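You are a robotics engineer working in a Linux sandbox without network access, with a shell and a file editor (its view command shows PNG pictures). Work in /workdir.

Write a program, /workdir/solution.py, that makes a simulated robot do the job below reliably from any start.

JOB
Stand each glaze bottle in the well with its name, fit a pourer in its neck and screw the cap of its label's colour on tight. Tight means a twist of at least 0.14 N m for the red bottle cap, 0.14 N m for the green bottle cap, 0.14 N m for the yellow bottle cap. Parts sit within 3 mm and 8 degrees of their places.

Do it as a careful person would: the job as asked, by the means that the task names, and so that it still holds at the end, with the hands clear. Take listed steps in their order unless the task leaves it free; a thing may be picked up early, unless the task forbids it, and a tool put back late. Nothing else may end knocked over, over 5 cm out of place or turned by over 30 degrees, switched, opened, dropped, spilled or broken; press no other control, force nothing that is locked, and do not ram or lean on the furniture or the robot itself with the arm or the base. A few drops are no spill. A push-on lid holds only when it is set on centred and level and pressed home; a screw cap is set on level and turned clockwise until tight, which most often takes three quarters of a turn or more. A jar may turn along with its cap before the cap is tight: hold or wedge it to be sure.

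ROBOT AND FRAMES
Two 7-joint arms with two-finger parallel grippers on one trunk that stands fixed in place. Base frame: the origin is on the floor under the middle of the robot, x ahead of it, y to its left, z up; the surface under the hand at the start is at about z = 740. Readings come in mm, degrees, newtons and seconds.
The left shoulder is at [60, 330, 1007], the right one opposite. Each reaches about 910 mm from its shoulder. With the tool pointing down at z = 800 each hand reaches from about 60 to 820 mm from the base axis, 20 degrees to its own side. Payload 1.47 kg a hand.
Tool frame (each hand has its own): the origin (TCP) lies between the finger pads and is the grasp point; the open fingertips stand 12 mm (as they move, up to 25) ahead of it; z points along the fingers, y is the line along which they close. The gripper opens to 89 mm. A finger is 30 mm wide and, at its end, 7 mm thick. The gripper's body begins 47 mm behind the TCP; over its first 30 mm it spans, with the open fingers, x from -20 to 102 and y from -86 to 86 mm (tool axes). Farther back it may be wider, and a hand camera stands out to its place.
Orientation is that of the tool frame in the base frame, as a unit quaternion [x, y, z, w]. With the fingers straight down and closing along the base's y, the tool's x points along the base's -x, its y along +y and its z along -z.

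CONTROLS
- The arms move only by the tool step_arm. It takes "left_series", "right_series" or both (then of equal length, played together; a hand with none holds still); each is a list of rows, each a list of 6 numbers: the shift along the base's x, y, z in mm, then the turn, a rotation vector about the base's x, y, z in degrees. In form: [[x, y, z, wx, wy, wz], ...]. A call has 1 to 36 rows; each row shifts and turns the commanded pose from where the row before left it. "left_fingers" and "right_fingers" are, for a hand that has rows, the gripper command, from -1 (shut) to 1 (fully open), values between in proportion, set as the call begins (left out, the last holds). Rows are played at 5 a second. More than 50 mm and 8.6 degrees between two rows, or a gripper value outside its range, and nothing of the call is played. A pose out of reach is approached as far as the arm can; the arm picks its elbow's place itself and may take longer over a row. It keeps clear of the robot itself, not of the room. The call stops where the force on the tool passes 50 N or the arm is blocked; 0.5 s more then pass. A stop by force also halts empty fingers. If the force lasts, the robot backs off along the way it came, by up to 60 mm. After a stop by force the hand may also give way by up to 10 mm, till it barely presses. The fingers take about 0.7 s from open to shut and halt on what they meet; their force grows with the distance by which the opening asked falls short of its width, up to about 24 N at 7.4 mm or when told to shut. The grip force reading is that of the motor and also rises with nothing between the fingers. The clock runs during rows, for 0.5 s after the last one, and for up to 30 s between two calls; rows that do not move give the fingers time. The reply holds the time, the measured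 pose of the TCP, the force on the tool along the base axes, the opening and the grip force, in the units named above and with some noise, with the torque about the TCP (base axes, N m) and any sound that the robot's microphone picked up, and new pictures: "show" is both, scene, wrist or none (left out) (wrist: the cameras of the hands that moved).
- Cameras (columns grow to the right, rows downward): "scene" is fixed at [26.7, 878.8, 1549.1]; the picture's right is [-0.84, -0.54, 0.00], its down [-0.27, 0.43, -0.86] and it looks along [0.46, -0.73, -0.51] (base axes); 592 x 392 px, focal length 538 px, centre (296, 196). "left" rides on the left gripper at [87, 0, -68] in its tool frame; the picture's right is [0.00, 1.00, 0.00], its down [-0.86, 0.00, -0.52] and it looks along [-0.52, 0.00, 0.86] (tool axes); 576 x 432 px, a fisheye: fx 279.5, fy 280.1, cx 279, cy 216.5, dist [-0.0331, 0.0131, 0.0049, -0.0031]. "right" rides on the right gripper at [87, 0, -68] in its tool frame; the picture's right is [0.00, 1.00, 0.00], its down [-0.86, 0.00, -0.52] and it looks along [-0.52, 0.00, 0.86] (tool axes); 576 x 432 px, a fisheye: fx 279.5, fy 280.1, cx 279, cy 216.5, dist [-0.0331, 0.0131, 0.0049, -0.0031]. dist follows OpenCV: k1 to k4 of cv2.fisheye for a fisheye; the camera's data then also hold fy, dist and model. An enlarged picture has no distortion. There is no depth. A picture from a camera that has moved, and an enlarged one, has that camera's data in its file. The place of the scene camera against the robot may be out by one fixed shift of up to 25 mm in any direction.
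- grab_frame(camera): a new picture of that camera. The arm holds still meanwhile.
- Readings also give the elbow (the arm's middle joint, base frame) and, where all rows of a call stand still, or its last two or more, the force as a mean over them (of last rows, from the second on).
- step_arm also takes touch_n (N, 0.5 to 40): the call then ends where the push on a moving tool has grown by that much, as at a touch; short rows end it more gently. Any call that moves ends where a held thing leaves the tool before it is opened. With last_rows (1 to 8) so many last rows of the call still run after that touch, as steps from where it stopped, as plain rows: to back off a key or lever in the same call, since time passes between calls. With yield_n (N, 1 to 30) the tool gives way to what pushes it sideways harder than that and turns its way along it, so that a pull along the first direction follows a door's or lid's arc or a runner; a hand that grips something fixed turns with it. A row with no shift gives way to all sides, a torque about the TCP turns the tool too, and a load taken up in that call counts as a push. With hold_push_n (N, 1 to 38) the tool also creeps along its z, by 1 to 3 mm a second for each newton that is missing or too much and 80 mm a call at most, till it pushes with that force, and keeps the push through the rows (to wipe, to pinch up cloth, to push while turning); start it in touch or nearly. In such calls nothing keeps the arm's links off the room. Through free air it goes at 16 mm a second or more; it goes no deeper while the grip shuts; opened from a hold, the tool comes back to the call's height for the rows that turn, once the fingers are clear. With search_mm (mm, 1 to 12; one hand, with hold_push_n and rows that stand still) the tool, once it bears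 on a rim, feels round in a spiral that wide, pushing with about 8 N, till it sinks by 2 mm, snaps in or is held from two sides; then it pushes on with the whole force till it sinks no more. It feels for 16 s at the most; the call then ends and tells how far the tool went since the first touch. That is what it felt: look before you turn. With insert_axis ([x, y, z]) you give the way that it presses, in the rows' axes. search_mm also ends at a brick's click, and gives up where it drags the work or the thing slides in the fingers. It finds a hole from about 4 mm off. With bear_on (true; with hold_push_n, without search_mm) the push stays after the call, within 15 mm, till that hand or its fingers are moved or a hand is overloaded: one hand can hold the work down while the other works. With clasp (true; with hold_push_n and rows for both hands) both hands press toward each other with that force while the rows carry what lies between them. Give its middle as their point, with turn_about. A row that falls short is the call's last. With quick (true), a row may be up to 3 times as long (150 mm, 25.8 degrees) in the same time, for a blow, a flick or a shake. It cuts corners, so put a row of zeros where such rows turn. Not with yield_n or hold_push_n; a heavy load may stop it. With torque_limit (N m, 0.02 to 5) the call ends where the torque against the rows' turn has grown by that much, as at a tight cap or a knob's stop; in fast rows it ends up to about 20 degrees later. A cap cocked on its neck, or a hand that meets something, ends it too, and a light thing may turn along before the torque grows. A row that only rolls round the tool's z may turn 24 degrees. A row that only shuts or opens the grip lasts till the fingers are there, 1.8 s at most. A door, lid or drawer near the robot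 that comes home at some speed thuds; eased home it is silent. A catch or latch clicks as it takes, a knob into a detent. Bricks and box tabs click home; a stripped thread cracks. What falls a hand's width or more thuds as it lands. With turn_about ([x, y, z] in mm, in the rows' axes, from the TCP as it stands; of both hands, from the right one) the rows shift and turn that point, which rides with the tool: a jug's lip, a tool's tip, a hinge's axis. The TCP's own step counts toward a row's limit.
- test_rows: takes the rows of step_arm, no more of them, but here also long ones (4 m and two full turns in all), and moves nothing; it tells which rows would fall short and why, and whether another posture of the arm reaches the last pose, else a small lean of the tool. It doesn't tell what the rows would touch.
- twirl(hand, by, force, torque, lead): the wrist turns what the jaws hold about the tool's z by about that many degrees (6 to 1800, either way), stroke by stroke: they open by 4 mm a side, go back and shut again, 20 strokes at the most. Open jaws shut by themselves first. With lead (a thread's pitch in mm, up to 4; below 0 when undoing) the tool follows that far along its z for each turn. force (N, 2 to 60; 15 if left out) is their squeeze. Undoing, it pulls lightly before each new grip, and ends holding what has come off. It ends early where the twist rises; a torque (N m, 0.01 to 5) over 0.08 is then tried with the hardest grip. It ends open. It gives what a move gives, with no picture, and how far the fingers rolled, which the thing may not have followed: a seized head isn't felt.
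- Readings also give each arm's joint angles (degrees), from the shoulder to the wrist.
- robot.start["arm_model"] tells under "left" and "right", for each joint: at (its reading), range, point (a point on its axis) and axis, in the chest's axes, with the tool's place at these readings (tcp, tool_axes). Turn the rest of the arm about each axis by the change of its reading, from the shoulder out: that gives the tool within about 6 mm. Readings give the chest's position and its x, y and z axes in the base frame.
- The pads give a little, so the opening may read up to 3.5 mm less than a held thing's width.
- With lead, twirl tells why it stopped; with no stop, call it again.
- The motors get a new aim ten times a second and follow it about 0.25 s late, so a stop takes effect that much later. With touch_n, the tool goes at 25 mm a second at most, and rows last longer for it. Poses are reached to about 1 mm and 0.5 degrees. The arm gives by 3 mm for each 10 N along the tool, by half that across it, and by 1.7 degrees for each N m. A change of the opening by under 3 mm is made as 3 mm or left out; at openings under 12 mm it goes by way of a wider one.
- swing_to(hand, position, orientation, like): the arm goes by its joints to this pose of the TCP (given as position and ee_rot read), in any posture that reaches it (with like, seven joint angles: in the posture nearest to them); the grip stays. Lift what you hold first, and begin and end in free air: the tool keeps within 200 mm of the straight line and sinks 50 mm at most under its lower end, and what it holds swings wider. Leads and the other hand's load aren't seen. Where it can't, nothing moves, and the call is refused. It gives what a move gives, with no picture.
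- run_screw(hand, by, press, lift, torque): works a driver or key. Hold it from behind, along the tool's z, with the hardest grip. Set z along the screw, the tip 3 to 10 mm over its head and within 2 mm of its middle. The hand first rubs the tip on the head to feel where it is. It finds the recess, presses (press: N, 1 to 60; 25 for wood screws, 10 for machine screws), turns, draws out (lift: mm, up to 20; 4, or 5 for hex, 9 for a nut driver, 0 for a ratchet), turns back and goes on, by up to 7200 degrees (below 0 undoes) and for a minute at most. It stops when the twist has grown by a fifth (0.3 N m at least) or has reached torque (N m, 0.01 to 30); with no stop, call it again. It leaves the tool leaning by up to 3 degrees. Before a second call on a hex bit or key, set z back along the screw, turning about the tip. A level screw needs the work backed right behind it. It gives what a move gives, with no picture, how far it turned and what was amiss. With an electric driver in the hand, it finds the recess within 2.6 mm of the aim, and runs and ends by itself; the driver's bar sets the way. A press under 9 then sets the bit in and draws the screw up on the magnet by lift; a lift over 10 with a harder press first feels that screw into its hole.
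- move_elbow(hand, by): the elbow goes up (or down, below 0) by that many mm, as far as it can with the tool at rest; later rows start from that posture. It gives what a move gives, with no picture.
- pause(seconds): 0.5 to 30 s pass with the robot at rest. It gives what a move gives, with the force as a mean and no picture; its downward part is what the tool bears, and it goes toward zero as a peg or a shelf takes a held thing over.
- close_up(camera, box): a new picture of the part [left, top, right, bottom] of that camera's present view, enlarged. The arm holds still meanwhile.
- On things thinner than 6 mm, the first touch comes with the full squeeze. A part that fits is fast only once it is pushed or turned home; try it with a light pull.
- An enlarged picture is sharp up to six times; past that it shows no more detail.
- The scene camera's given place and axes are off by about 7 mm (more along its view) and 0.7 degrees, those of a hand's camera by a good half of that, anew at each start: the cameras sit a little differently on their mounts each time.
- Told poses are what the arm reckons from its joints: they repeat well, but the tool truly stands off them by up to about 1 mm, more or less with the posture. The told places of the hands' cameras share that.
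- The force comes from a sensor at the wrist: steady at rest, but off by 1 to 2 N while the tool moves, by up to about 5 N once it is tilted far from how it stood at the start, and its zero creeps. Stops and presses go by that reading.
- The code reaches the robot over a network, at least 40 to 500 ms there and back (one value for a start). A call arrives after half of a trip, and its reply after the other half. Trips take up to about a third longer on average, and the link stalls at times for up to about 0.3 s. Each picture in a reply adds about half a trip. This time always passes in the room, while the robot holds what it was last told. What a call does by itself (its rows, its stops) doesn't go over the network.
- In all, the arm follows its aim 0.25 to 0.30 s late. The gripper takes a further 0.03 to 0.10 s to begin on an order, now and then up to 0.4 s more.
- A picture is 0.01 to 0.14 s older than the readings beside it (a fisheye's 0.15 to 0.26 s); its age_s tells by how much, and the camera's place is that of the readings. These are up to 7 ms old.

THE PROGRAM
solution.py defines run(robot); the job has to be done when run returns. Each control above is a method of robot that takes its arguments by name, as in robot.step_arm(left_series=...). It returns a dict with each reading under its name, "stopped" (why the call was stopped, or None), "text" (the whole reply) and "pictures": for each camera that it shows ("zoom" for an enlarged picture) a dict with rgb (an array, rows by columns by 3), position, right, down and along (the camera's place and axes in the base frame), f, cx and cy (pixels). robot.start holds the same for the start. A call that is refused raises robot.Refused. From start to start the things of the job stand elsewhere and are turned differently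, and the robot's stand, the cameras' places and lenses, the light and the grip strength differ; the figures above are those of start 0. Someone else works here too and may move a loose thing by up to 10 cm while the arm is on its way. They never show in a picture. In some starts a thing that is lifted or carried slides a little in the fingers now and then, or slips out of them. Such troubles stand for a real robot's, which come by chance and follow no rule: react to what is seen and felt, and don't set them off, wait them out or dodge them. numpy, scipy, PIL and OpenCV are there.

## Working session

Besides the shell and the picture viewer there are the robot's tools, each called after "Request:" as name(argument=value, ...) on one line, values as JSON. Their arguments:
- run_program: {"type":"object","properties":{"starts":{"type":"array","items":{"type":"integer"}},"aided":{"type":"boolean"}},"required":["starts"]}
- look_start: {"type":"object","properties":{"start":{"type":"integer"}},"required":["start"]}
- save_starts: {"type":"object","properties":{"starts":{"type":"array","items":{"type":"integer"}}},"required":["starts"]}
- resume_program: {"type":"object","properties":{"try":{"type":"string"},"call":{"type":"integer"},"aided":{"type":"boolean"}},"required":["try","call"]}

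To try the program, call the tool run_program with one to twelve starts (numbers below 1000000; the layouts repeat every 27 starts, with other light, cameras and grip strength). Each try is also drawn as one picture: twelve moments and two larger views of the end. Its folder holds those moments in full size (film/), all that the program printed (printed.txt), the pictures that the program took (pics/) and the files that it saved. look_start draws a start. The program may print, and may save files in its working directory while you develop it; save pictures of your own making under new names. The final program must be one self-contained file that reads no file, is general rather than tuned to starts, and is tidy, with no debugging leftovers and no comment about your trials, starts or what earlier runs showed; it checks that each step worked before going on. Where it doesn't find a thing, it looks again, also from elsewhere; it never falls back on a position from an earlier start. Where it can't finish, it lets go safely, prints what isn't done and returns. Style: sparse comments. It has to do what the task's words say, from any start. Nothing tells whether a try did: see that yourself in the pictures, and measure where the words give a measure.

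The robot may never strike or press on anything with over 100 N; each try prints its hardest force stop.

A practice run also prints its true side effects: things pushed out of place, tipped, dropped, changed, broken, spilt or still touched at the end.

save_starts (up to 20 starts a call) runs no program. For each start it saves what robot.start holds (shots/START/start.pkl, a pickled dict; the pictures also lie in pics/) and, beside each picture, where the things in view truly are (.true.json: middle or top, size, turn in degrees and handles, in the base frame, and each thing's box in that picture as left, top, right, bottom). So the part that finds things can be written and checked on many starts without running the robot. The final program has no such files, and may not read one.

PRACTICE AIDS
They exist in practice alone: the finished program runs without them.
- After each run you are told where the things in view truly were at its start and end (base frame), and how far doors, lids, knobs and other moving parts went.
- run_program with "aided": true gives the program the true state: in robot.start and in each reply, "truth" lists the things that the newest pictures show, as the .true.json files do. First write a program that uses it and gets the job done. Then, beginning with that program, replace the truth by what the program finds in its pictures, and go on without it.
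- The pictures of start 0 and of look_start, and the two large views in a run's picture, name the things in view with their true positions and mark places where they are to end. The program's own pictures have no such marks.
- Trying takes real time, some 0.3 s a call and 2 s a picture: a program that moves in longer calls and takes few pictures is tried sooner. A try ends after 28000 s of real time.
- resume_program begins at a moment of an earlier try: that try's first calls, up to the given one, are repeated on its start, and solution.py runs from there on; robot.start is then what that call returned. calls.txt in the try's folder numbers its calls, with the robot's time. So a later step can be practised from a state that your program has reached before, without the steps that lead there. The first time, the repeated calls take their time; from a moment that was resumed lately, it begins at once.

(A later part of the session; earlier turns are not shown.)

```bash
cd /workdir && ls && wc -l src/*.py && cat build.sh exp.sh dev.py && cat src/0*.py src/10_geometry.py
```

```text
__pycache__
base.py
build.sh
dev.py
exp.sh
lib.py
moved.py
pics
runs
shots
show.py
solution.py
src
start0
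t1.py
t10.py
t11.py
t12.py
t13.py
t14.py
t15.py
t16.py
t17.py
t2.py
t3.py
t4.py
t5.py
t6.py
t7.py
t8.py
t9.py
tmp
tools.py
tr.sh
  211 src/10_geometry.py
   80 src/20_view.py
  174 src/30_fit.py
  179 src/40_parts.py
  255 src/50_hand.py
  246 src/90_main.py
 1145 total
#!/bin/sh
cd /workdir
if [ "$1" = final ]; then cat src/*.py | grep -v -E '^\s*(note\(|KEEP)' > solution.py; else cat src/*.py dev.py > solution.py; fi
python3 -m py_compile solution.py
#!/bin/sh
cd /workdir; cat src/[0-8]*.py $1 dev.py > solution.py; python3 -m py_compile solution.py


import pickle, time
class Recorder:
    def __init__(s, robot):
        s._r = robot; s.start = robot.start; s.Refused = robot.Refused; s.last = robot.start; s.log = []; s.n = 0
        s.trace = open('trace.txt', 'w')
    def __getattr__(s, name):
        def call(**k):
            try: r = getattr(s._r, name)(**k)
            except s.Refused as e:
                print('REFUSED', name, k, e, file=s.trace); raise
            s.n += 1
            if 'left_position' in r:
                s.last = r; h = k.get('hand') or ('left' if 'left_series' in k else 'right' if 'right_series' in k else s.h); s.h = h
                o = {a: b for a, b in k.items() if a not in ('hand', 'position', 'orientation', 'like', 'seconds') and 'series' not in a}
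                extra = r['text'].split('clock:')[0].strip().replace('\n', ' / ') + ' '.join(l for l in r['text'].split('chest axes')[-1].split('\n')[1:])
                extra += ' '.join(l for l in r['text'].split('clock:')[-1].split('\n') if 'sound' in l)
                print(s.n, name, h[0], o, r['clock'], r[h + '_position'], 'F', r.get(h + '_wrist_force'), 'M', r[h + '_moment'], 'w', r[h + '_width'], 'q', np.round(r[h + '_joint angles']).astype(int).tolist(), extra, file=s.trace, flush=True)
            if r.get('pictures'):
                pics = {a: dict(p, rgb=None, call=s.n) for a, p in r['pictures'].items()}
                s.log.append((name, k.get('camera'), dict(s.last, pictures=pics, truth=r.get('truth'))))
                print(s.n, name, k, file=s.trace)
            return r
        return call
    h = 'right'
def note(*a):
    print('   #', *a, file=REC.trace, flush=True)
_run = run
def run(robot):
    global REC
    np.set_printoptions(precision=2, suppress=True, linewidth=200)
    REC = Recorder(robot)
    try: _run(REC)
    finally: pickle.dump(dict(log=REC.log, start=robot.start, keep=KEEP), open('log.pkl', 'wb'))
KEEP = {}
"""Stand the glaze bottles in their wells, fit the pourers and screw the caps on."""
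import itertools
from dataclasses import dataclass, field

import cv2
import numpy as np
from scipy import ndimage
from scipy.spatial.transform import Rotation

# Lengths in mm, angles in degrees; a pose is a 4 x 4 matrix in the base frame.
TABLE = 740.0
UP = np.array([0.0, 0.0, 1.0])
COLOURS = ("red", "green", "yellow")
FLAVOUR = {"red": "cherry", "green": "apple", "yellow": "chilli"}
RACK_HALF, RACK_HEIGHT = (50.0, 125.0), 46.0
WELL_HALF, WELL_DEPTH, WELL_PLACES = 23.6, 34.0, (80.0, 0.0, -80.0)
LEAFLET_HALF = 210.0


# ---------------------------------------------------------------- geometry

def pose(position=(0, 0, 0), rotation=np.eye(3)):
    matrix = np.eye(4)
    matrix[:3, :3], matrix[:3, 3] = rotation, position
    return matrix


def turn(x=0.0, y=0.0, z=0.0):
    return Rotation.from_rotvec([x, y, z], degrees=True).as_matrix()


def rotvec(rotation):
    return Rotation.from_matrix(rotation).as_rotvec(degrees=True)


def nudge(step):
    return pose(step[:3], turn(*step[3:]))


def shifted(matrix, by):
    return pose(by) @ matrix


def change(start, end):
    """The shift and turn, in base axes, that lead from one pose to the other."""
    return np.r_[(end - start)[:3, 3], rotvec(end[:3, :3] @ start[:3, :3].T)]


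def between(start, end, share):
    step = share * change(start, end)
    return pose(start[:3, 3] + step[:3], turn(*step[3:]) @ start[:3, :3])


def place(matrix, points):
    return np.asarray(points) @ matrix[:3, :3].T + matrix[:3, 3]


def local(matrix, points):
    return (np.asarray(points) - matrix[:3, 3]) @ matrix[:3, :3]


def length(vectors):
    return np.linalg.norm(vectors, axis=-1)


def unit(vectors):
    return vectors / (length(vectors)[..., None] + 1e-12)


def wrap(angle, period=360.0):
    return (angle + period / 2) % period - period / 2


def bearing(vector):
    return np.degrees(np.arctan2(vector[..., 1], vector[..., 0]))


def lean(matrix):
    return np.degrees(np.arccos(np.clip(matrix[2, 2], -1, 1)))


def pointing(heading, tilt=0.0):
    """Fingers down, camera toward the heading, fingertips then swung that way by the tilt."""
    return turn(z=heading) @ turn(x=180) @ turn(y=tilt)


@dataclass
class Solid:
    """A prism on its frame's z axis: a rectangle of half sizes x, y, widened by a radius."""
    frame: np.ndarray
    x: float
    y: float
    radius: float
    bottom: float
    top: float

    def distance(self, points):
        p = local(self.frame, points)
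        side = self._outside(np.abs(p[..., 0]) - self.x, np.abs(p[..., 1]) - self.y) - self.radius
        return self._outside(side, np.maximum(self.bottom - p[..., 2], p[..., 2] - self.top))

    @staticmethod
    def _outside(a, b):
        return np.hypot(np.maximum(a, 0), np.maximum(b, 0)) + np.minimum(np.maximum(a, b), 0)


def distance(solids, points):
    nearest = np.full(np.shape(points)[:-1], 1e3)
    for solid in solids:
        nearest = np.minimum(nearest, solid.distance(points))
    return nearest


def in_sight(points, eye, solids):
    steps = np.minimum(np.geomspace(3, 300, 48), length(eye - points)[:, None])
    return distance(solids, points[:, None] + unit(eye - points)[:, None] * steps[..., None]).min(1) > -0.4


def balls(xs, ys, zs, radius):
    return [(*centre, radius) for centre in itertools.product(xs, ys, zs)]


def fingertip(width):
    """How far the fingertips stand ahead of the TCP at this opening."""
    return np.sqrt(55.0 ** 2 - (width / 2 - 9) ** 2) - 30.0


def hand_balls(width):
    """The gripper and wrist as balls (x, y, z, radius) in the tool frame."""
    a, tip = width / 2, fingertip(width)
    both = np.array([-1.0, 1.0])
    return np.array(
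        balls((-12, -6, 0, 6, 12), both * (a + 3.5), tip - np.array([3.5, 10, 19, 29, 39]), 3.7)
        + balls((-4, 4), both * (a + 9), tip - np.array([15, 25, 35]), 6)
        + balls((-8, 8), both * (a + 11), [tip - 47], 8)
        + balls((-7, 7), both * (a + 20), [tip - 55], 8)
        + balls((-7, 7), both * (a + 29), [tip - 63], 8)
        + balls([0], both * (48 + 0.36 * width), [-41 - 0.32 * width], 9)
        + balls([0], both * (48 + 0.2 * width), [-58 - 0.25 * width], 9)
        + balls((-8, 15), (-37, -12, 12, 37), [-65], 17)
        + balls((-10, 13), (-32, -11, 11, 32), [-90], 22)
        + balls((-13, 13), (-27, 0, 27), (-115, -140), 25)
        + balls([-47], (-9, 9), (-95, -113), 16)
        + balls([0], both * 46, [-170], 12)
        + balls([0], [0], (-172, -205, -245, -280), 44)
        + [(90, 0, -86, 22), (60, 0, -110, 12)])


class Linkage:
    """Kinematics and rough shape of one arm."""

    def __init__(self, start, name):
        model = start["arm_model"][name]
        chest = pose(start["chest position"], np.transpose(start["chest axes"]))
        self.rest = np.array(model["at"])
        self.limits = np.array(model["range"]) + (6, -6)
        self.points = place(chest, model["point"])
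        self.axes = unit(np.array(model["axis"]) @ chest[:3, :3].T)
        self.tool = chest @ pose(model["tcp"], turn(*rotvec(np.transpose(model["tool_axes"]))))
        self.shoulder = self.points[0]
        self.sense = np.sign(self.axes[0, 2])

    def chain(self, joints):
        """Points and axes of all joints, and the tool pose, for rows of joint angles."""
        frame = np.tile(np.eye(4), (len(joints), 1, 1))
        points, axes = [], []
        for point, axis, angle in zip(self.points, self.axes, (joints - self.rest).T):
            points.append(frame[:, :3, :3] @ point + frame[:, :3, 3])
            axes.append(frame[:, :3, :3] @ axis)
            step = np.tile(np.eye(4), (len(joints), 1, 1))
            step[:, :3, :3] = Rotation.from_rotvec(np.outer(angle, axis), degrees=True).as_matrix()
            step[:, :3, 3] = point - step[:, :3, :3] @ point
            frame = frame @ step
        return np.stack(points, 1), np.stack(axes, 1), frame @ self.tool

    def solve(self, goals, swivel=0.0):
        """Elbow-up joint angles for the tool poses, and which of them are reached."""
        goals = np.asarray(goals)
        azimuth = bearing(goals[:, :3, 3] - 200 * goals[:, :3, 2] - self.shoulder)
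        joints = np.tile([0.0, 15.0, swivel, 105.0, 0.0, 55.0, 0.0], (len(goals), 1))
        joints[:, 0] = self.sense * azimuth - 0.7 * swivel
        joints[:, 6] = self.sense * wrap(azimuth - bearing(goals[:, :3, 1]) - 90)
        for count in range(30):
            points, axes, tool = self.chain(joints)
            miss = np.c_[(goals - tool)[:, :3, 3] / 5,
                         rotvec(goals[:, :3, :3] @ tool[:, :3, :3].transpose(0, 2, 1))]
            sweep = np.cross(axes, tool[:, None, :3, 3] - points) * np.pi / 180 / 5
            jacobian = np.concatenate([sweep, axes], 2)
            pull = np.array([0, 0, 1, 0, 0.1, 0, 0]) * 0.05 * 0.7 ** count
            normal = jacobian @ jacobian.transpose(0, 2, 1) + np.diag(pull + 0.004)
            drive = (jacobian @ miss[..., None])[..., 0] + pull * (np.eye(7)[2] * swivel - joints)
            step = np.linalg.solve(normal, drive[..., None])[..., 0]
            step *= 25 / np.maximum(np.abs(step).max(1, keepdims=True), 25)
            joints = np.clip(joints + step, *self.limits.T)
        stretch = length(points[:, 4] - self.shoulder)
        return joints, (length(miss) < 0.2) & (stretch < 642) & (stretch > 230)

    def shape(self, joints, hand):
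        """Centres of the arm's and the hand's balls for rows of joint angles, and their radii."""
        points, axes, tool = self.chain(joints)
        shoulder, elbow, wrist = points[:, 0], points[:, 3], points[:, 4]
        forearm = axes[:, 4] * np.sum((elbow - wrist) * axes[:, 4], 1, keepdims=True)
        inner, outer, flank = self.sense * axes[:, 1], -self.sense * axes[:, 3], self.sense * axes[:, 5]
        arm = [(shoulder + 80 * inner, 54), (elbow, 54), (elbow + 65 * outer, 50),
               (wrist + 0.92 * forearm + 10 * outer, 56), (wrist + 0.76 * forearm, 48),
               (wrist + 0.6 * forearm, 46), (wrist + 0.45 * forearm - 20 * flank, 44),
               (wrist + 0.3 * forearm - 60 * flank, 40), (wrist + 0.15 * forearm - 75 * flank, 42),
               (wrist - 72 * flank, 48), (wrist, 48), (wrist + 45 * flank, 48)]
        held = hand[:, :3] @ tool[:, :3, :3].transpose(0, 2, 1) + tool[:, None, :3, 3]
        centres = np.concatenate([np.stack([centre for centre, _ in arm], 1), held], 1)
        return centres, np.r_[[radius for _, radius in arm], hand[:, 3]]cat: 'src/0*.py': No such file or directory
```

```bash
cd /workdir && cat src/20_view.py src/30_fit.py
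```

```text
# ---------------------------------------------------------------- pictures

# An edge's cue: the mix of red, green and blue that is higher on its inner side.
ANY = np.zeros(3)
BRIGHT = np.array([1.0, 1.0, 1.0]) / 3
WARM = np.array([0.6, 0.3, -1.0])
HUE = {"red": np.array([0.8, -1.0, 0.0]), "green": np.array([-1.0, 1.0, -0.1]),
       "yellow": np.array([0.4, 0.5, -1.0])}


class View:
    """A hand camera's picture; its place is the tool's pose times the camera's mount."""

    def __init__(self, picture, tool, mount, width=89.0):
        self.rgb = cv2.GaussianBlur(picture["rgb"].astype(np.float32), (0, 0), 0.6)
        self.focal = np.array([picture["f"], picture.get("fy", picture["f"])])
        self.centre = np.array([picture["cx"], picture["cy"]]) - 0.5
        self.lens = picture["dist"] if picture.get("model") == "fisheye" else None
        self.tool, self.frame, self.width = tool, tool @ mount, width

    @property
    def eye(self):
        return self.frame[:3, 3]

    def pixels(self, seen):
        if self.lens is None:
            return self.centre + self.focal * seen[..., :2] / np.maximum(seen[..., 2:], 1.0)
        angle = np.arctan2(length(seen[..., :2]), seen[..., 2])
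        radius = angle * np.polyval(np.r_[self.lens[::-1], 1], np.minimum(angle, 1.3) ** 2)
        return self.centre + self.focal * unit(seen[..., :2]) * radius[..., None]

    def colours_at(self, pixels):
        flat = pixels.reshape(-1, pixels.shape[-2], 2).astype(np.float32)
        colours = cv2.remap(self.rgb, flat, None, cv2.INTER_LINEAR, borderMode=cv2.BORDER_REPLICATE)
        return colours.reshape(*pixels.shape[:-1], 3)

    def colours(self, points):
        return self.colours_at(self.pixels(local(self.frame, points)))

    def shows(self, points):
        """Which points lie in the picture and are not behind the gripper."""
        seen = local(self.frame, points)
        pixels = self.pixels(seen)
        inside = np.all((pixels > 2) & (pixels < np.array(self.rgb.shape[1::-1]) - 3), -1)
        inside &= unit(seen)[..., 2] > 0.52
        eye, far = local(self.tool, self.eye), local(self.tool, points)
        tip, a = fingertip(self.width), self.width / 2
        for x in (15.5, 0.0, -15.5):
            share = (x - eye[0]) / np.minimum(far[..., 0] - eye[0], -1e-6)
            crossing = eye + share[..., None] * (far - eye)
            y, z = np.abs(crossing[..., 1]), crossing[..., 2]
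            finger = (y > a - 0.5) & (y < a + 10 + 0.6 * (tip - z)) & (z < tip + 1.5)
            inside &= ~((share < 1) & (finger | (z < -44)))
        return inside


def tint(colours):
    """Log brightness, red over green and green over blue."""
    r, g, b = np.moveaxis(np.log(np.asarray(colours) + 4.0), -1, 0)
    return np.stack([(r + g) / 2, r - g, g - b], -1)


def blueness(tints):
    return tints @ (1.0, -0.5, -1.0)


def mesh(low, high, step, z):
    x, y = np.meshgrid(np.arange(low[0], high[0], step), np.arange(low[1], high[1], step), indexing="ij")
    return np.dstack([x, y, np.full_like(x, z)])


def camera_pose(picture):
    axes = np.c_[picture["right"], picture["down"], picture["along"]]
    return pose(picture["position"], turn(*rotvec(axes)))


def tool_pose(reading, name):
    return pose(reading[name + "_position"], Rotation.from_quat(reading[name + "_ee_rot"]).as_matrix())


# ---------------------------------------------------------------- fitting outlines to pictures
# An outline is an array of edge samples: point, direction along, direction outward, cue.

def edge_samples(points, along, outward, cue):
    return np.stack(np.broadcast_arrays(points, along, outward, cue), 1).astype(float)


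def line(start, end, outward, cue, step=3.0):
    start, end = np.array(start, float), np.array(end, float)
    count = max(2, int(length(end - start) / step))
    shares = (np.arange(count) + 0.5) / count
    return edge_samples(start + np.outer(shares, end - start), unit(end - start), outward, cue)


def rectangle(centre, u, v, cue, step=3.0):
    centre, u, v = np.array([centre, u, v], float)
    return np.concatenate([line(centre + a - b, centre + a + b, unit(a), cue, step)
                           for a, b in ((u, v), (-u, v), (v, u), (-v, u))])


def spokes(count):
    angles = (np.arange(count) + 0.5) * 2 * np.pi / count
    return np.c_[np.cos(angles), np.sin(angles), np.zeros(count)]


def circle(radius, z, cue, count=40):
    outward = spokes(count)
    return edge_samples(radius * outward + z * UP, np.cross(UP, outward), outward, cue)


def trace(view, frame, edges, reach):
    """Looks across each edge sample for the picture's edge, up to `reach` mm to either side."""
    seen = local(view.frame, place(frame, edges[:, 0]))
    rotation = view.frame[:3, :3].T @ frame[:3, :3]
    pixels = view.pixels(seen)
    along, outward = (unit(view.pixels(seen + 0.1 * edges[:, k] @ rotation.T) - pixels) for k in (1, 2))
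    normal = along[:, ::-1] * (1, -1)
    normal *= np.where(np.sum(normal * outward, 1, keepdims=True) < 0, -1, 1)
    scale = view.focal[0] / np.median(length(seen))
    span = int(reach * scale) + 3
    steps = np.arange(-span, span + 1.0)
    probes = pixels[:, None] + steps[:, None] * normal[:, None]
    colours = sum(view.colours_at(probes + side * along[:, None]) for side in (-1.5, 0, 1.5)) / 3
    drop = -ndimage.gaussian_filter1d(colours, 1.0, axis=1, order=1, mode="nearest")
    cues = edges[:, None, 3]
    slope = np.where(cues.any(-1), np.sum(drop * cues, -1), 0.6 * length(drop))
    slope /= colours.max(2).mean(1, keepdims=True) + 20
    best = 1 + np.argmax((slope * (1 - 0.5 * (steps / span) ** 2))[:, 1:-1], 1)
    before, peak, after = (slope[np.arange(len(edges)), best + k] for k in (-1, 0, 1))
    offset = steps[best] + np.clip((after - before) / (4 * peak - 2 * before - 2 * after + 1e-9), -1, 1)
    return pixels + offset[:, None] * normal, normal / scale, peak > 0.02


def fit(views, outline, arrange, slack, reaches, solids=()):
    """Adjusts a state till the outline lies on the pictures' edges.

    arrange(state) gives the thing's pose and may move the views; slack tells how far each
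    number may be off. Returns the pose and the share of the outline that was found.
    """
    def misses(state):
        frame = arrange(state)
        return np.concatenate([np.sum((view.pixels(local(view.frame, place(frame, points))) - at) * normal, 1)
                               for view, points, at, normal, _ in traces])

    slack = np.array(slack, float)
    state = np.zeros(len(slack))
    for reach in reaches:
        frame, traces = arrange(state), []
        for view in views:
            edges = outline(local(frame, view.eye))
            points = place(frame, edges[:, 0])
            edges = edges[view.shows(points) & in_sight(points, view.eye, solids)]
            if len(edges) >= 8:
                traces.append((view, edges[:, 0], *trace(view, frame, edges, reach)))
        if not traces:
            return frame, 0.0
        found = np.concatenate([entry[-1] for entry in traces])
        miss = misses(state)
        jacobian = np.array([misses(state + 0.01 * axis) - miss for axis in np.eye(len(slack))]).T / 0.01
        step = np.zeros(len(slack))
        for spread in (1.0, 0.5, 0.3, 0.2, 0.2):
            weight = 3.0 * found / (1 + ((miss + jacobian @ step) / (spread * reach + 0.1)) ** 2) ** 2
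            step = -np.linalg.solve((jacobian.T * weight) @ jacobian + np.diag(slack ** -2),
                                    jacobian.T @ (weight * miss) + state / slack ** 2)
        state = state + step
    share = np.mean(found & (np.abs(misses(state)) < 0.5 * reaches[-1]))
    return arrange(state), share


def facing(edges, eye):
    """Which edge samples have the eye on their outer side."""
    return np.sum((eye - edges[:, 0]) * edges[:, 2], 1) > 0


def rack_outline(eye):
    border = rectangle((0, 0, 0), (RACK_HALF[0], 0, 0), (0, RACK_HALF[1], 0), WARM, 6)
    wells = [rectangle((0, y, 0), (WELL_HALF, 0, 0), (0, WELL_HALF, 0), -BRIGHT) for y in WELL_PLACES]
    return np.concatenate([border[~facing(border, eye)], *wells])


def table_tint(view):
    points = mesh(view.eye[:2] - 250, view.eye[:2] + 250, 6.0, TABLE)
    tints = tint(view.colours(points))[view.shows(points)]
    plain = (np.abs(tints[:, 1] - 0.13) < 0.11) & (np.abs(tints[:, 2] - 0.22) < 0.2) & (tints[:, 0] > 3.6)
    return np.median(tints[plain], 0) if plain.sum() > 50 else np.array([4.7, 0.12, 0.21])


def find_rack(view):
    """The pose of the middle of the rack's top, and how well it matches."""
    step = 4.0
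    points = mesh((200, -700), (950, 600), step, TABLE + RACK_HEIGHT)
    light, red, yellow = np.moveaxis(tint(view.colours(points)) - table_tint(view), -1, 0)
    wood = (yellow > 0.35) & (red > 0.05) & (red < 0.55) & (light > -0.25)
    wood = np.where(view.shows(points), wood, 0.3).astype(np.float32)
    window = mesh((-160, -160), (161, 161), step, 0.0)
    best = (0.0, np.eye(4))
    for yaw in range(-30, 31, 5):
        x, y, _ = np.moveaxis(np.abs(window @ turn(z=yaw)), -1, 0)
        top = (x < RACK_HALF[0]) & (y < RACK_HALF[1])
        wells = top & (x < WELL_HALF) & (np.abs(wrap(y, WELL_PLACES[0])) < WELL_HALF)
        around = (x < RACK_HALF[0] + 20) & (y < RACK_HALF[1] + 20) & ~top
        top &= ~wells
        kernel = top / top.sum() - 0.6 * wells / wells.sum() - 0.4 * around / around.sum()
        score = cv2.filter2D(wood, -1, kernel.astype(np.float32))
        if score.max() > best[0]:
            best = (score.max(), pose(points[np.unravel_index(score.argmax(), score.shape)], turn(z=yaw)))
    return fit([view], rack_outline, lambda state: best[1] @ nudge(state), (9, 9, 5, 0.3, 0.3, 3), (7, 4, 2.5))


def find_wall(view, rack):
    """How far to the rack's right the brown table meets the green wall; None if not seen."""
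    step, band = 2.0, 20
    strip = mesh((-200, -750), (300, -200), step, -RACK_HEIGHT)
    points = place(rack, strip)
    shown = view.shows(points)
    redness = np.clip(tint(view.colours(points))[..., 1] - table_tint(view)[1], -0.2, 0.05)
    profile = (redness * shown).sum(0) / np.maximum(shown.sum(0), 1)
    rise = np.convolve(profile, np.r_[np.ones(band), -np.ones(band)] / band, "same")
    rise *= ndimage.minimum_filter1d(shown.sum(0), 2 * band, mode="constant") > 30
    return -strip[0, rise.argmax(), 1] if rise.max() > 0.06 else None


def find_leaflet(views, rack):
    """The pose of the middle of the leaflet's lower front edge; None if not seen."""
    step = 3.0
    points = place(rack, mesh((100, -380), (460, 380), step, -RACK_HEIGHT))
    shown = np.array([view.shows(points) for view in views])
    white = np.array([blueness(tint(view.colours(points)) - table_tint(view)) > 0.25 for view in views])
    white = (((white & shown).sum(0) + 0.05) / (shown.sum(0) + 0.1)).astype(np.float32)
    window = mesh((-90, -246), (91, 247), step, 0.0)
    best = (0.4, None)
    for yaw in np.arange(-15, 15.1, 1.0):
        x, y, _ = np.moveaxis(window @ turn(z=yaw), -1, 0)
        sheet = (x > 0) & (x < 12) & (np.abs(y) < LEAFLET_HALF)
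        around = (x > -12) & (x < 12) & (np.abs(y) < LEAFLET_HALF + 25) & ~sheet
        score = cv2.filter2D(white, -1, (sheet / sheet.sum() - around / around.sum()).astype(np.float32))
        if score.max() > best[0]:
            best = (score.max(), pose(points[np.unravel_index(score.argmax(), score.shape)],
                                      rack[:3, :3] @ turn(z=yaw)))
    return best[1]


def nearest_tint(view, points, tints):
    seen = np.median(tint(view.colours(points)).reshape(-1, 3), 0) - table_tint(view)
    return min(tints, key=lambda name: length(seen - tints[name]))


def read_wells(view, rack):
    """The place of each well along the rack, by the colour of its name plate."""
    plates = {"red": (-0.3, 1.2, -0.2), "green": (0.0, -0.55, 0.8), "yellow": (0.55, 0.1, 1.4)}
    return {nearest_tint(view, place(rack, mesh((-44, y - 27), (-29, y + 28), 2.0, 0.0)), plates): y
            for y in WELL_PLACES}
```

```bash
cd /workdir && cat src/40_parts.py src/50_hand.py
```

```text
# ---------------------------------------------------------------- the parts
# A part's frame is at the middle of its foot, with z toward its top.

GLAZE_CUE = {"red": np.array([0.2, -0.8, 0.0]), "green": WARM, "yellow": HUE["red"]}
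GLAZE_TINT = {"red": (-1.2, 0.95, 0.55), "green": (0.0, 0.25, 2.1), "yellow": (-0.4, 1.15, 1.35)}


def drum(radius, bottom, top, cue, eye, count=48):
    """The silhouette of a cylinder on the z axis."""
    lower, upper = circle(radius, bottom, cue, count), circle(radius, top, cue, count)
    edges = [lower[facing(lower, eye) != (eye[2] < bottom)], upper[facing(upper, eye) != (eye[2] > top)]]
    for rim, end in zip(edges, (-UP, UP)):
        rim[facing(rim, eye), 2] = end
    if length(eye[:2]) > radius + 0.2 * abs(eye[2]):
        spread = np.degrees(np.arccos(radius / length(eye[:2])))
        for side in (turn(z=bearing(eye) + sign * spread)[:, 0] for sign in (-1, 1)):
            edges.append(line(radius * side + bottom * UP, radius * side + top * UP, side, cue, 2))
    return np.concatenate(edges)


def bottle_outline(colour, eye):
    middle, half, rounding = 49 * UP, np.array([20.0, 20.0, 46.0]), 2.9
    faces = np.r_[np.eye(3), -np.eye(3)]
    slant = [unit(eye - middle - (half + rounding) * normal) @ normal for normal in faces]
    edges = [drum(14.9, 110.5, 112.5, -WARM, eye), drum(11.8, 126, 127.8, ANY, eye, 30)]
    if eye[2] > 135:
        edges.append(circle(9.0, 128, ANY, 48))
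    for a, b in itertools.permutations(range(6), 2):
        corner, along = middle + half * (faces[a] + faces[b]), np.cross(faces[a], faces[b]) * half
        if slant[a] > 0 >= slant[b] and along.any():
            across = np.cross(unit(along), unit(eye - corner))
            corner = corner + rounding * unit(across)
            cue = GLAZE_CUE[colour] if slant[a] > 0.75 else ANY
            edges.append(line(corner - along, corner + along, across, cue, 3 / length(across) ** 2))
    for normal, seen in zip(faces, slant):
        if seen > 0.25 and not normal[2]:
            face, across = 23.2 * normal, 18.7 * np.cross(UP, normal)
            band = rectangle(face + 84.4 * UP, across, 8.4 * UP, HUE[colour], 2.5)
            edges += [rectangle(face + 60.3 * UP, across, 15.6 * UP, (-0.3, 0.3, 0.8), 2.5),
                      band[band[:, 2, 2] > -0.5]]
    return np.concatenate(edges)


def pourer_outline(colour, eye):
    hole = [circle(2.75, 24, -BRIGHT, 40)] if unit(eye - 24 * UP)[2] > 0.1 else []
    return np.concatenate([*hole, drum(5.9, 12, 23.5, ANY, eye, 24), drum(11.9, 9, 12, ANY, eye),
                           drum(8.5, 0.5, 9, ANY, eye, 30)])


def cap_outline(colour, eye):
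    return drum(16.6, 0.5, 34.4, HUE[colour], eye, 60)


@dataclass(frozen=True, eq=False)
class Kind:
    name: str
    outline: object
    prisms: tuple
    bulk: list
    width: float    # where the fingers take it,
    hold: float     # how high over its foot that is,
    depth: float    # how far behind the fingertips,
    floor: float    # and how low a fingertip may come
    entry: float    # how far it sinks from the rim of its place to its seat

    @property
    def height(self):
        return self.prisms[-1][-1]


BOTTLE = Kind("bottle", bottle_outline,
              ((21, 21, 2, 0, 98), (0, 0, 19, 98, 107), (0, 0, 15, 107, 113), (0, 0, 12, 113, 128)),
              balls((-13, 13), (-13, 13), (12, 37, 62, 87), 14) + [(0, 0, 115, 16)],
              width=46, hold=84, depth=14, floor=50, entry=WELL_DEPTH)
POURER = Kind("pourer", pourer_outline, ((0, 0, 8.5, 0, 9), (0, 0, 12, 9, 12), (0, 0, 6, 12, 24)),
              [(0, 0, 11, 13)], width=12, hold=19.2, depth=5, floor=14, entry=9)
CAP = Kind("cap", cap_outline, ((0, 0, 16.7, 0, 35),), balls((-7, 7), (-7, 7), (9, 26), 10),
           width=33.5, hold=22, depth=10, floor=3, entry=8.5)


@dataclass(eq=False)
class Part:
    kind: Kind
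    colour: str
    frame: np.ndarray
    seated: bool = False

    def __str__(self):
        return f"{self.colour or 'white'} {self.kind.name}"

    @property
    def middle(self):
        return place(self.frame, self.kind.height / 2 * UP)

    @property
    def top(self):
        return place(self.frame, self.kind.height * UP)

    def solids(self):
        return [Solid(self.frame, *prism) for prism in self.kind.prisms]

    def outline(self, eye):
        edges = self.kind.outline(self.colour, eye)
        return edges[in_sight(edges[:, 0], eye, [Solid(np.eye(4), *prism) for prism in self.kind.prisms])]

    def spins(self):
        """The turns about its own axis after which it looks the same."""
        return [pose(rotation=turn(z=angle)) for angle in range(0, 360, 90 if self.kind is BOTTLE else 15)]

    def fit(self, views, solids, slack, reach, axes=np.eye(3)):
        """Refines the pose, with that slack along and about the axes; returns the share of the outline found."""
        pivot = pose(place(self.frame, self.kind.hold * UP), axes)
        rest = np.linalg.inv(pivot) @ self.frame
        self.frame, share = fit(views, self.outline, lambda state: pivot @ nudge(state) @ rest,
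                                np.maximum(slack, 0.003), (reach, 0.6 * reach, 1.5, 1.2, 1.2), solids)
        return share

    def fit_resting(self, view, solids, reach=4.0):
        turnable = self.kind is BOTTLE or abs(self.frame[2, 2]) < 0.9
        return self.fit([view], solids, (reach, reach, 0, 0, 0, 12 * turnable), reach)

    def holds(self):
        """Tool poses in which the fingers take the part."""
        kind, tools = self.kind, []
        for tilt in (0, 10, -10, 20, -20, 30, -30, 40, 50, 58):
            sine, cosine = np.abs(turn(y=tilt)[2, [0, 2]])
            lowest = kind.floor + kind.depth * cosine
            inset = np.clip((kind.hold - lowest) / (sine + 1e-9), 5, 15)
            pad = np.array([np.sign(tilt) * (inset - 15), 0, fingertip(kind.width) - kind.depth])
            hold = pose(max(kind.hold, lowest + inset * sine) * UP, pointing(0, tilt)) @ pose(-pad)
            tools += [self.frame @ spin @ hold for spin in self.spins()]
        return np.array(tools)


def ring_means(image, inner, outer, step, sectors=1):
    """The image's mean over each sector of a ring around every pixel."""
    count = int(np.ceil(outer / step))
    offsets = mesh((-count, -count), (count + 1, count + 1), 1.0, 0.0) * step
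    ring = (length(offsets) >= inner) & (length(offsets) <= outer)
    sector = (bearing(offsets) % 360 * sectors / 360).astype(int)
    masks = [(ring & (sector == k)).astype(np.float32) for k in range(sectors)]
    return np.array([cv2.filter2D(image.astype(np.float32), -1, mask / mask.sum()) for mask in masks])


def hue_masks(tints):
    _, red, yellow = np.moveaxis(tints, -1, 0)
    return {"red": (red > 0.45) & (yellow < 0.2), "green": (red < -0.3) & (yellow > 0.15),
            "yellow": (yellow > 1.0) & (np.abs(red - 0.1) < 0.17)}


def sightings(view, kind, centre, radius):
    """Upright parts of this kind that the view seems to show near the centre, the likeliest first."""
    step = 1.5
    level = TABLE + (13 if kind is POURER else kind.height)
    points = mesh(centre[:2] - radius - 25, centre[:2] + radius + 25, step, level)
    shown = view.shows(points)
    tints = (tint(view.colours(points)) - table_tint(view)) * shown[..., None]
    blue = blueness(tints)
    if kind is CAP:
        scores = {colour: ring_means(mask, 0, 16, step)[0] - ring_means(mask, 19, 24, step)[0] - 0.55
                  for colour, mask in hue_masks(tints).items()}
    elif kind is POURER:
        around = np.sort(ring_means(blue, 17, 22, step, 6), 0)
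        dye = ring_means(np.abs(tints[..., 1] + 0.08), 0, 10, step)[0]
        scores = {None: ring_means(blue, 3, 10.5, step)[0] - np.maximum(around[-1], -0.6) - dye - 0.2}
    else:
        rim = ring_means(blue - 1.5 * np.maximum(tints[..., 1], -0.17), 9.7, 11.6, step, 6).min(0)
        bore = ring_means(blue + 2 * np.abs(tints[..., 1] + 0.2), 0, 7.5, step)[0]
        scores = {None: np.minimum(rim - bore - 0.25, rim + 0.1) - 0.1}
    shown &= length(points[..., :2] - centre[:2]) < radius
    found = []
    for colour, score in scores.items():
        score = cv2.GaussianBlur(score, (0, 0), 0.7)
        peaks = (score > 0) & (score == ndimage.maximum_filter(score, 21)) & shown
        found += [(value, Part(kind, colour, pose((*point[:2], TABLE))))
                  for value, point in zip(score[peaks], points[peaks])]
    return [part for _, part in sorted(found, key=lambda entry: -entry[0])]


# ---------------------------------------------------------------- the room and the hands

class Setback(Exception):
    """A step did not work; it may be tried again."""


class Slip(Setback):
    """The part left the fingers."""


@dataclass
class Room:
    rack: np.ndarray = None
    wells: dict = field(default_factory=dict)
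    wall: float = None
    leaflet: np.ndarray = None
    parts: list = field(default_factory=list)

    def solids(self, without=()):
        solids = [Solid(pose((700, 0, TABLE)), 520, 1500, 0, -100, -8)]
        if self.rack is not None:
            solids.append(Solid(self.rack, *RACK_HALF, 0, -RACK_HEIGHT, 0))
            solids.append(Solid(self.rack, 12, RACK_HALF[1] + 26, 0, -RACK_HEIGHT, 6 - RACK_HEIGHT))
        if self.wall is not None:
            # Wall, pier, sill, window and its handle: x from, x to, how far out of the wall, z from, z to.
            for near, far, out, low, high in ((-900, 600, 0, -100, 250), (-15, 600, 0, 0, 1200),
                                              (-900, 35, 40, 205, 255), (-900, 0, -72, 0, 1200),
                                              (-510, -440, -25, 535, 700)):
                middle = pose(((near + far) / 2, out - self.wall - 200, 0))
                solids.append(Solid(self.rack @ middle, (far - near) / 2, 200, 0, low, high))
        if self.leaflet is not None:
            solids.append(Solid(self.leaflet @ pose(rotation=turn(y=30)) @ pose((40, 0, 0)), 42, 211, 0, -60, 306))
            solids.append(Solid(self.leaflet @ pose((160, 0, 0)), 35, 211, 0, 0, 200))
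            solids.append(Solid(self.leaflet @ pose((400, 0, 0)), 200, 1500, 0, 0, 1200))
        for part in self.parts:
            if part not in without:
                solids += part.solids()
        return solids


class Hand:
    """One arm with its gripper and camera."""

    def __init__(self, robot, name, room):
        self.robot, self.name, self.room = robot, name, room
        self.reading = robot.start
        self.linkage = Linkage(robot.start, name)
        picture = robot.start["pictures"][name]
        self.mount = self.told_mount = np.linalg.inv(self.tool) @ camera_pose(picture)
        self.first_view = View(picture, self.tool, self.mount)
        self.steady = False
        self.other = self.rack = self.part = self.held = None

    def read(self, key):
        return np.array(self.reading[f"{self.name}_{key}"])

    @property
    def tool(self):
        return tool_pose(self.reading, self.name)

    @property
    def width(self):
        return float(self.read("width"))

    def outward(self, point):
        return bearing(np.asarray(point)[:2] - self.linkage.shoulder[:2])

    def call(self, control, **arguments):
        try:
            self.reading = getattr(self.robot, control)(**arguments)
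        except self.robot.Refused as refusal:
            raise Setback(refusal)
        self.steady = control == "pause"
        if self.part:
            self.part.frame = self.tool @ self.held
            if self.width < 3:
                part, self.part = self.part, None
                raise Slip(f"the {part} left the fingers")
        return self.reading["stopped"]

    def settle(self):
        if not self.steady:
            self.call("pause", seconds=0.5)

    def look(self, point, radius):
        """An enlarged picture of what lies within the radius around the point."""
        self.settle()
        seen = local(self.tool @ self.mount, point)
        size = np.array(self.first_view.rgb.shape[1::-1])
        half = int(np.clip(self.first_view.focal[0] * np.arctan(radius / length(seen)), 48, 170))
        middle = np.clip(self.first_view.pixels(seen), half, size - half).astype(int)
        reply = self.robot.close_up(camera=self.name, box=np.r_[middle - half, middle + half].tolist())
        picture = reply["pictures"]["zoom"]
        # The camera's axes are told to more places than the tool's quaternion.
        tool = pose(self.tool[:3, 3], camera_pose(picture)[:3, :3] @ self.told_mount[:3, :3].T)
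        return View(picture, tool, self.mount, self.width)

    def rows(self, rows, **options):
        return self.call("step_arm", **{self.name + "_series": np.asarray(rows).tolist()}, **options)

    def move(self, goal, step=20.0, **options):
        """Goes straight to the pose; returns why it stopped, if it did."""
        way = change(self.tool, goal)
        count = int(np.clip(np.ceil(max(length(way[:3]) / step, length(way[3:]) / 6)), 1, 36))
        return self.rows([way / count] * count, **options)

    def go(self, goal, **options):
        stopped = self.move(goal, **options)
        if stopped:
            raise Setback(stopped)

    def align(self, goal):
        for _ in range(3):
            if length(change(self.tool, goal) * (1, 1, 0.5, 0.5, 0.5, 0.5)) > 0.5:
                self.go(goal)

    def grip(self, width):
        self.rows(np.zeros((2, 6)), **{self.name + "_fingers": float(np.clip(width / 44.5 - 1, -1, 1))})

    def shape(self):
        if not self.part:
            return hand_balls(self.width)
        bulk = np.array(self.part.kind.bulk, float)
        return np.r_[hand_balls(self.width), np.c_[place(self.held, bulk[:, :3]), bulk[:, 3]]]

    def obstacles(self, without=()):
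        centres, radii = self.other.linkage.shape(self.other.read("joint angles")[None],
                                                  np.array(balls([0], [0], (-60, -200), 105)))
        return (self.room.solids([self.part, *without])
                + [Solid(pose(centre), 0, 0, radius, -radius, radius) for centre, radius in zip(centres[0], radii)])

    def margins(self, joints, shape, solids):
        """For each posture, the room that is left beyond the least that is safe."""
        centres, radii = self.linkage.shape(joints, shape)
        return np.min(distance(solids, centres) - 1.12 * radii - 1.5, 1)

    def route_margin(self, path, solids):
        """By how much a way through these postures keeps more room than it should."""
        centres, radii = self.linkage.shape(path, self.shape())
        gaps = distance(solids, centres) - radii
        wanted = np.minimum(*(gaps[end] - 2 + 0.1 * length(centres - centres[end]) for end in (0, -1)))
        return np.min(gaps - np.minimum(wanted, 18.0))

    def raised(self, tool, height):
        """The pose lifted to the height and drawn in as far as reach demands, and its posture."""
        inward = unit((self.linkage.shoulder - tool[:3, 3]) * (1, 1, 0))
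        poses = [shifted(tool, max(height - tool[2, 3], 0) * UP + by * inward) for by in range(0, 330, 20)]
        postures, reached = self.linkage.solve(poses)
        return poses[reached.argmax()], postures[reached.argmax()]

    def travel(self, goal):
        """Swings the empty hand to the pose, by way of higher postures where things are in the way."""
        def margin_by(*postures):
            stops = [self.read("joint angles"), *postures, joints]
            legs = [np.linspace(a, b, 6 + int(np.max(np.abs(b - a) * (1, 1, 1, 1, 1, 1, 0.25))))
                    for a, b in zip(stops, stops[1:])]
            return self.route_margin(np.concatenate(legs), solids)

        (joints,), (reached,) = self.linkage.solve([goal])
        if not reached:
            raise Setback(f"the {self.name} hand cannot reach {goal[:3, 3].round()}")
        solids = self.obstacles()
        best, margin = [], margin_by()
        for height in np.arange(min(self.tool[2, 3], goal[2, 3]) + 40, 1260, 50):
            if margin >= 0:
                break
            first, middle, last = (self.raised(tool, height) for tool in (self.tool, self.rest_pose(25, 900), goal))
            for stops in ([first], [last], [first, last], [middle], [first, middle, last]):
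                room = margin_by(*(posture for _, posture in stops)) if margin < 0 else margin
                if room > margin:
                    best, margin = stops, room
        if margin < -6:
            raise Setback(f"the {self.name} hand has no free way to {goal[:3, 3].round()}")
        for tool, posture in [*best, (goal, joints)]:
            stopped = self.call("swing_to", hand=self.name, position=tool[:3, 3].tolist(), like=posture.tolist(),
                                orientation=Rotation.from_matrix(tool[:3, :3]).as_quat().tolist())
            if stopped:
                raise Setback(stopped)

    def carry(self, goal):
        """Takes the held part to the pose in straight lines, as low as things allow."""
        solids = self.obstacles()
        best, margin = [], -np.inf
        for extra, detour in itertools.product((0, 30, 60, 90, 120, 160), (0, 120)):
            height = max(self.tool[2, 3], goal[2, 3]) + extra
            first, last = self.raised(self.tool, height)[0], self.raised(goal, height)[0]
            middle = between(first, last, 0.5)
            middle = shifted(middle, detour * unit((self.linkage.shoulder - middle[:3, 3]) * (1, 1, 0)))
            stops = [self.tool, first, *[middle] * bool(detour), last, goal]
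            path, reached = self.linkage.solve(
                [between(a, b, share) for a, b in zip(stops, stops[1:])
                 for share in np.linspace(0, 1, 2 + int(length(change(a, b)) / 10))])
            smooth = reached[1:].all() and np.abs(np.diff(path, axis=0)).max() < 45
            room = self.route_margin(path, solids) if smooth else -np.inf
            if room > margin:
                best, margin = stops, room
            if margin >= 0:
                break
        if margin < -6:
            raise Setback(f"there is no free way for the {self.part}")
        for stop in best[1:]:
            if length(change(self.tool, stop)) > 3:
                self.go(stop)

    def rest_pose(self, inward=5, height=1080.0):
        heading = self.linkage.sense * inward
        position = self.linkage.shoulder * (1, 1, 0) + turn(z=heading) @ (300, 0, height)
        return pose(position, pointing(heading))

    def rest(self):
        if length(change(self.tool, self.rest_pose())) > 10:
            self.travel(self.rest_pose())

    def overlook(self, point, height):
        """Holds the camera that high over the point, looking about straight down."""
        away = length(point[:2] - self.linkage.shoulder[:2])
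        goals = []
        for short, aside, tilt in itertools.product((0, 50, 100, 160, 220, 300), (0, 5, 10, 16, 24), (25, 42)):
            rotation = pointing(self.outward(point) + self.linkage.sense * aside, tilt)
            eye = self.linkage.shoulder * (1, 1, 0) + (away - short) * unit(rotation[:, 0] * (1, 1, 0))
            goals.append(pose(eye + (TABLE + height) * UP - rotation @ self.mount[:3, 3], rotation))
        joints, reached = self.linkage.solve(goals)
        free = reached & (self.margins(joints, self.shape(), self.obstacles()) > 10)
        if not free.any():
            raise Setback(f"the {self.name} hand has no room over {point.round()}")
        self.travel(goals[free.argmax()])

    def calibrate(self):
        """Finds the camera's true mount, and the rack as this arm reckons it, from views of the rack."""
        middle = self.room.rack[:3, 3]
        heading = self.outward(middle)
        away = min(length((middle - self.linkage.shoulder)[:2]), 660)
        views = []
        for roll, tilt, short, aside in ((-125, 0, 0, 0), (0, 5, 0, -70), (0, 42, 40, 0), (0, 12, 0, 70), (125, 0, 0, 0)):
            position = self.linkage.shoulder * (1, 1, 0) + turn(z=heading) @ (away - short, aside, TABLE + 205)
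            self.travel(pose(position, pointing(heading - self.linkage.sense * roll, tilt)))
            views.append(self.look(middle, 140))

        def arrange(state):
            self.mount = self.told_mount @ nudge(state[:6])
            for view in views:
                view.frame = view.tool @ self.mount
            return self.room.rack @ nudge(state[6:])

        rack, share = fit(views, rack_outline, arrange, (5, 5, 5, 0.6, 0.6, 0.6, 9, 9, 0.3, 0.1, 0.1, 1),
                          (10, 8, 5, 3, 2, 1.5, 1.5))
        note("calib", self.name, share, self.mount[:3, 3], rack[:3, 3], rotvec(rack[:3, :3]))
        if share < 0.5:
            self.mount = self.told_mount
            raise Setback(f"the {self.name} camera does not see the rack well")
        self.rack = rack
        KEEP[self.name] = (self.mount, self.rack)
        self.room.wells = max([self.room.wells] + [read_wells(view, rack) for view in views], key=len)
```

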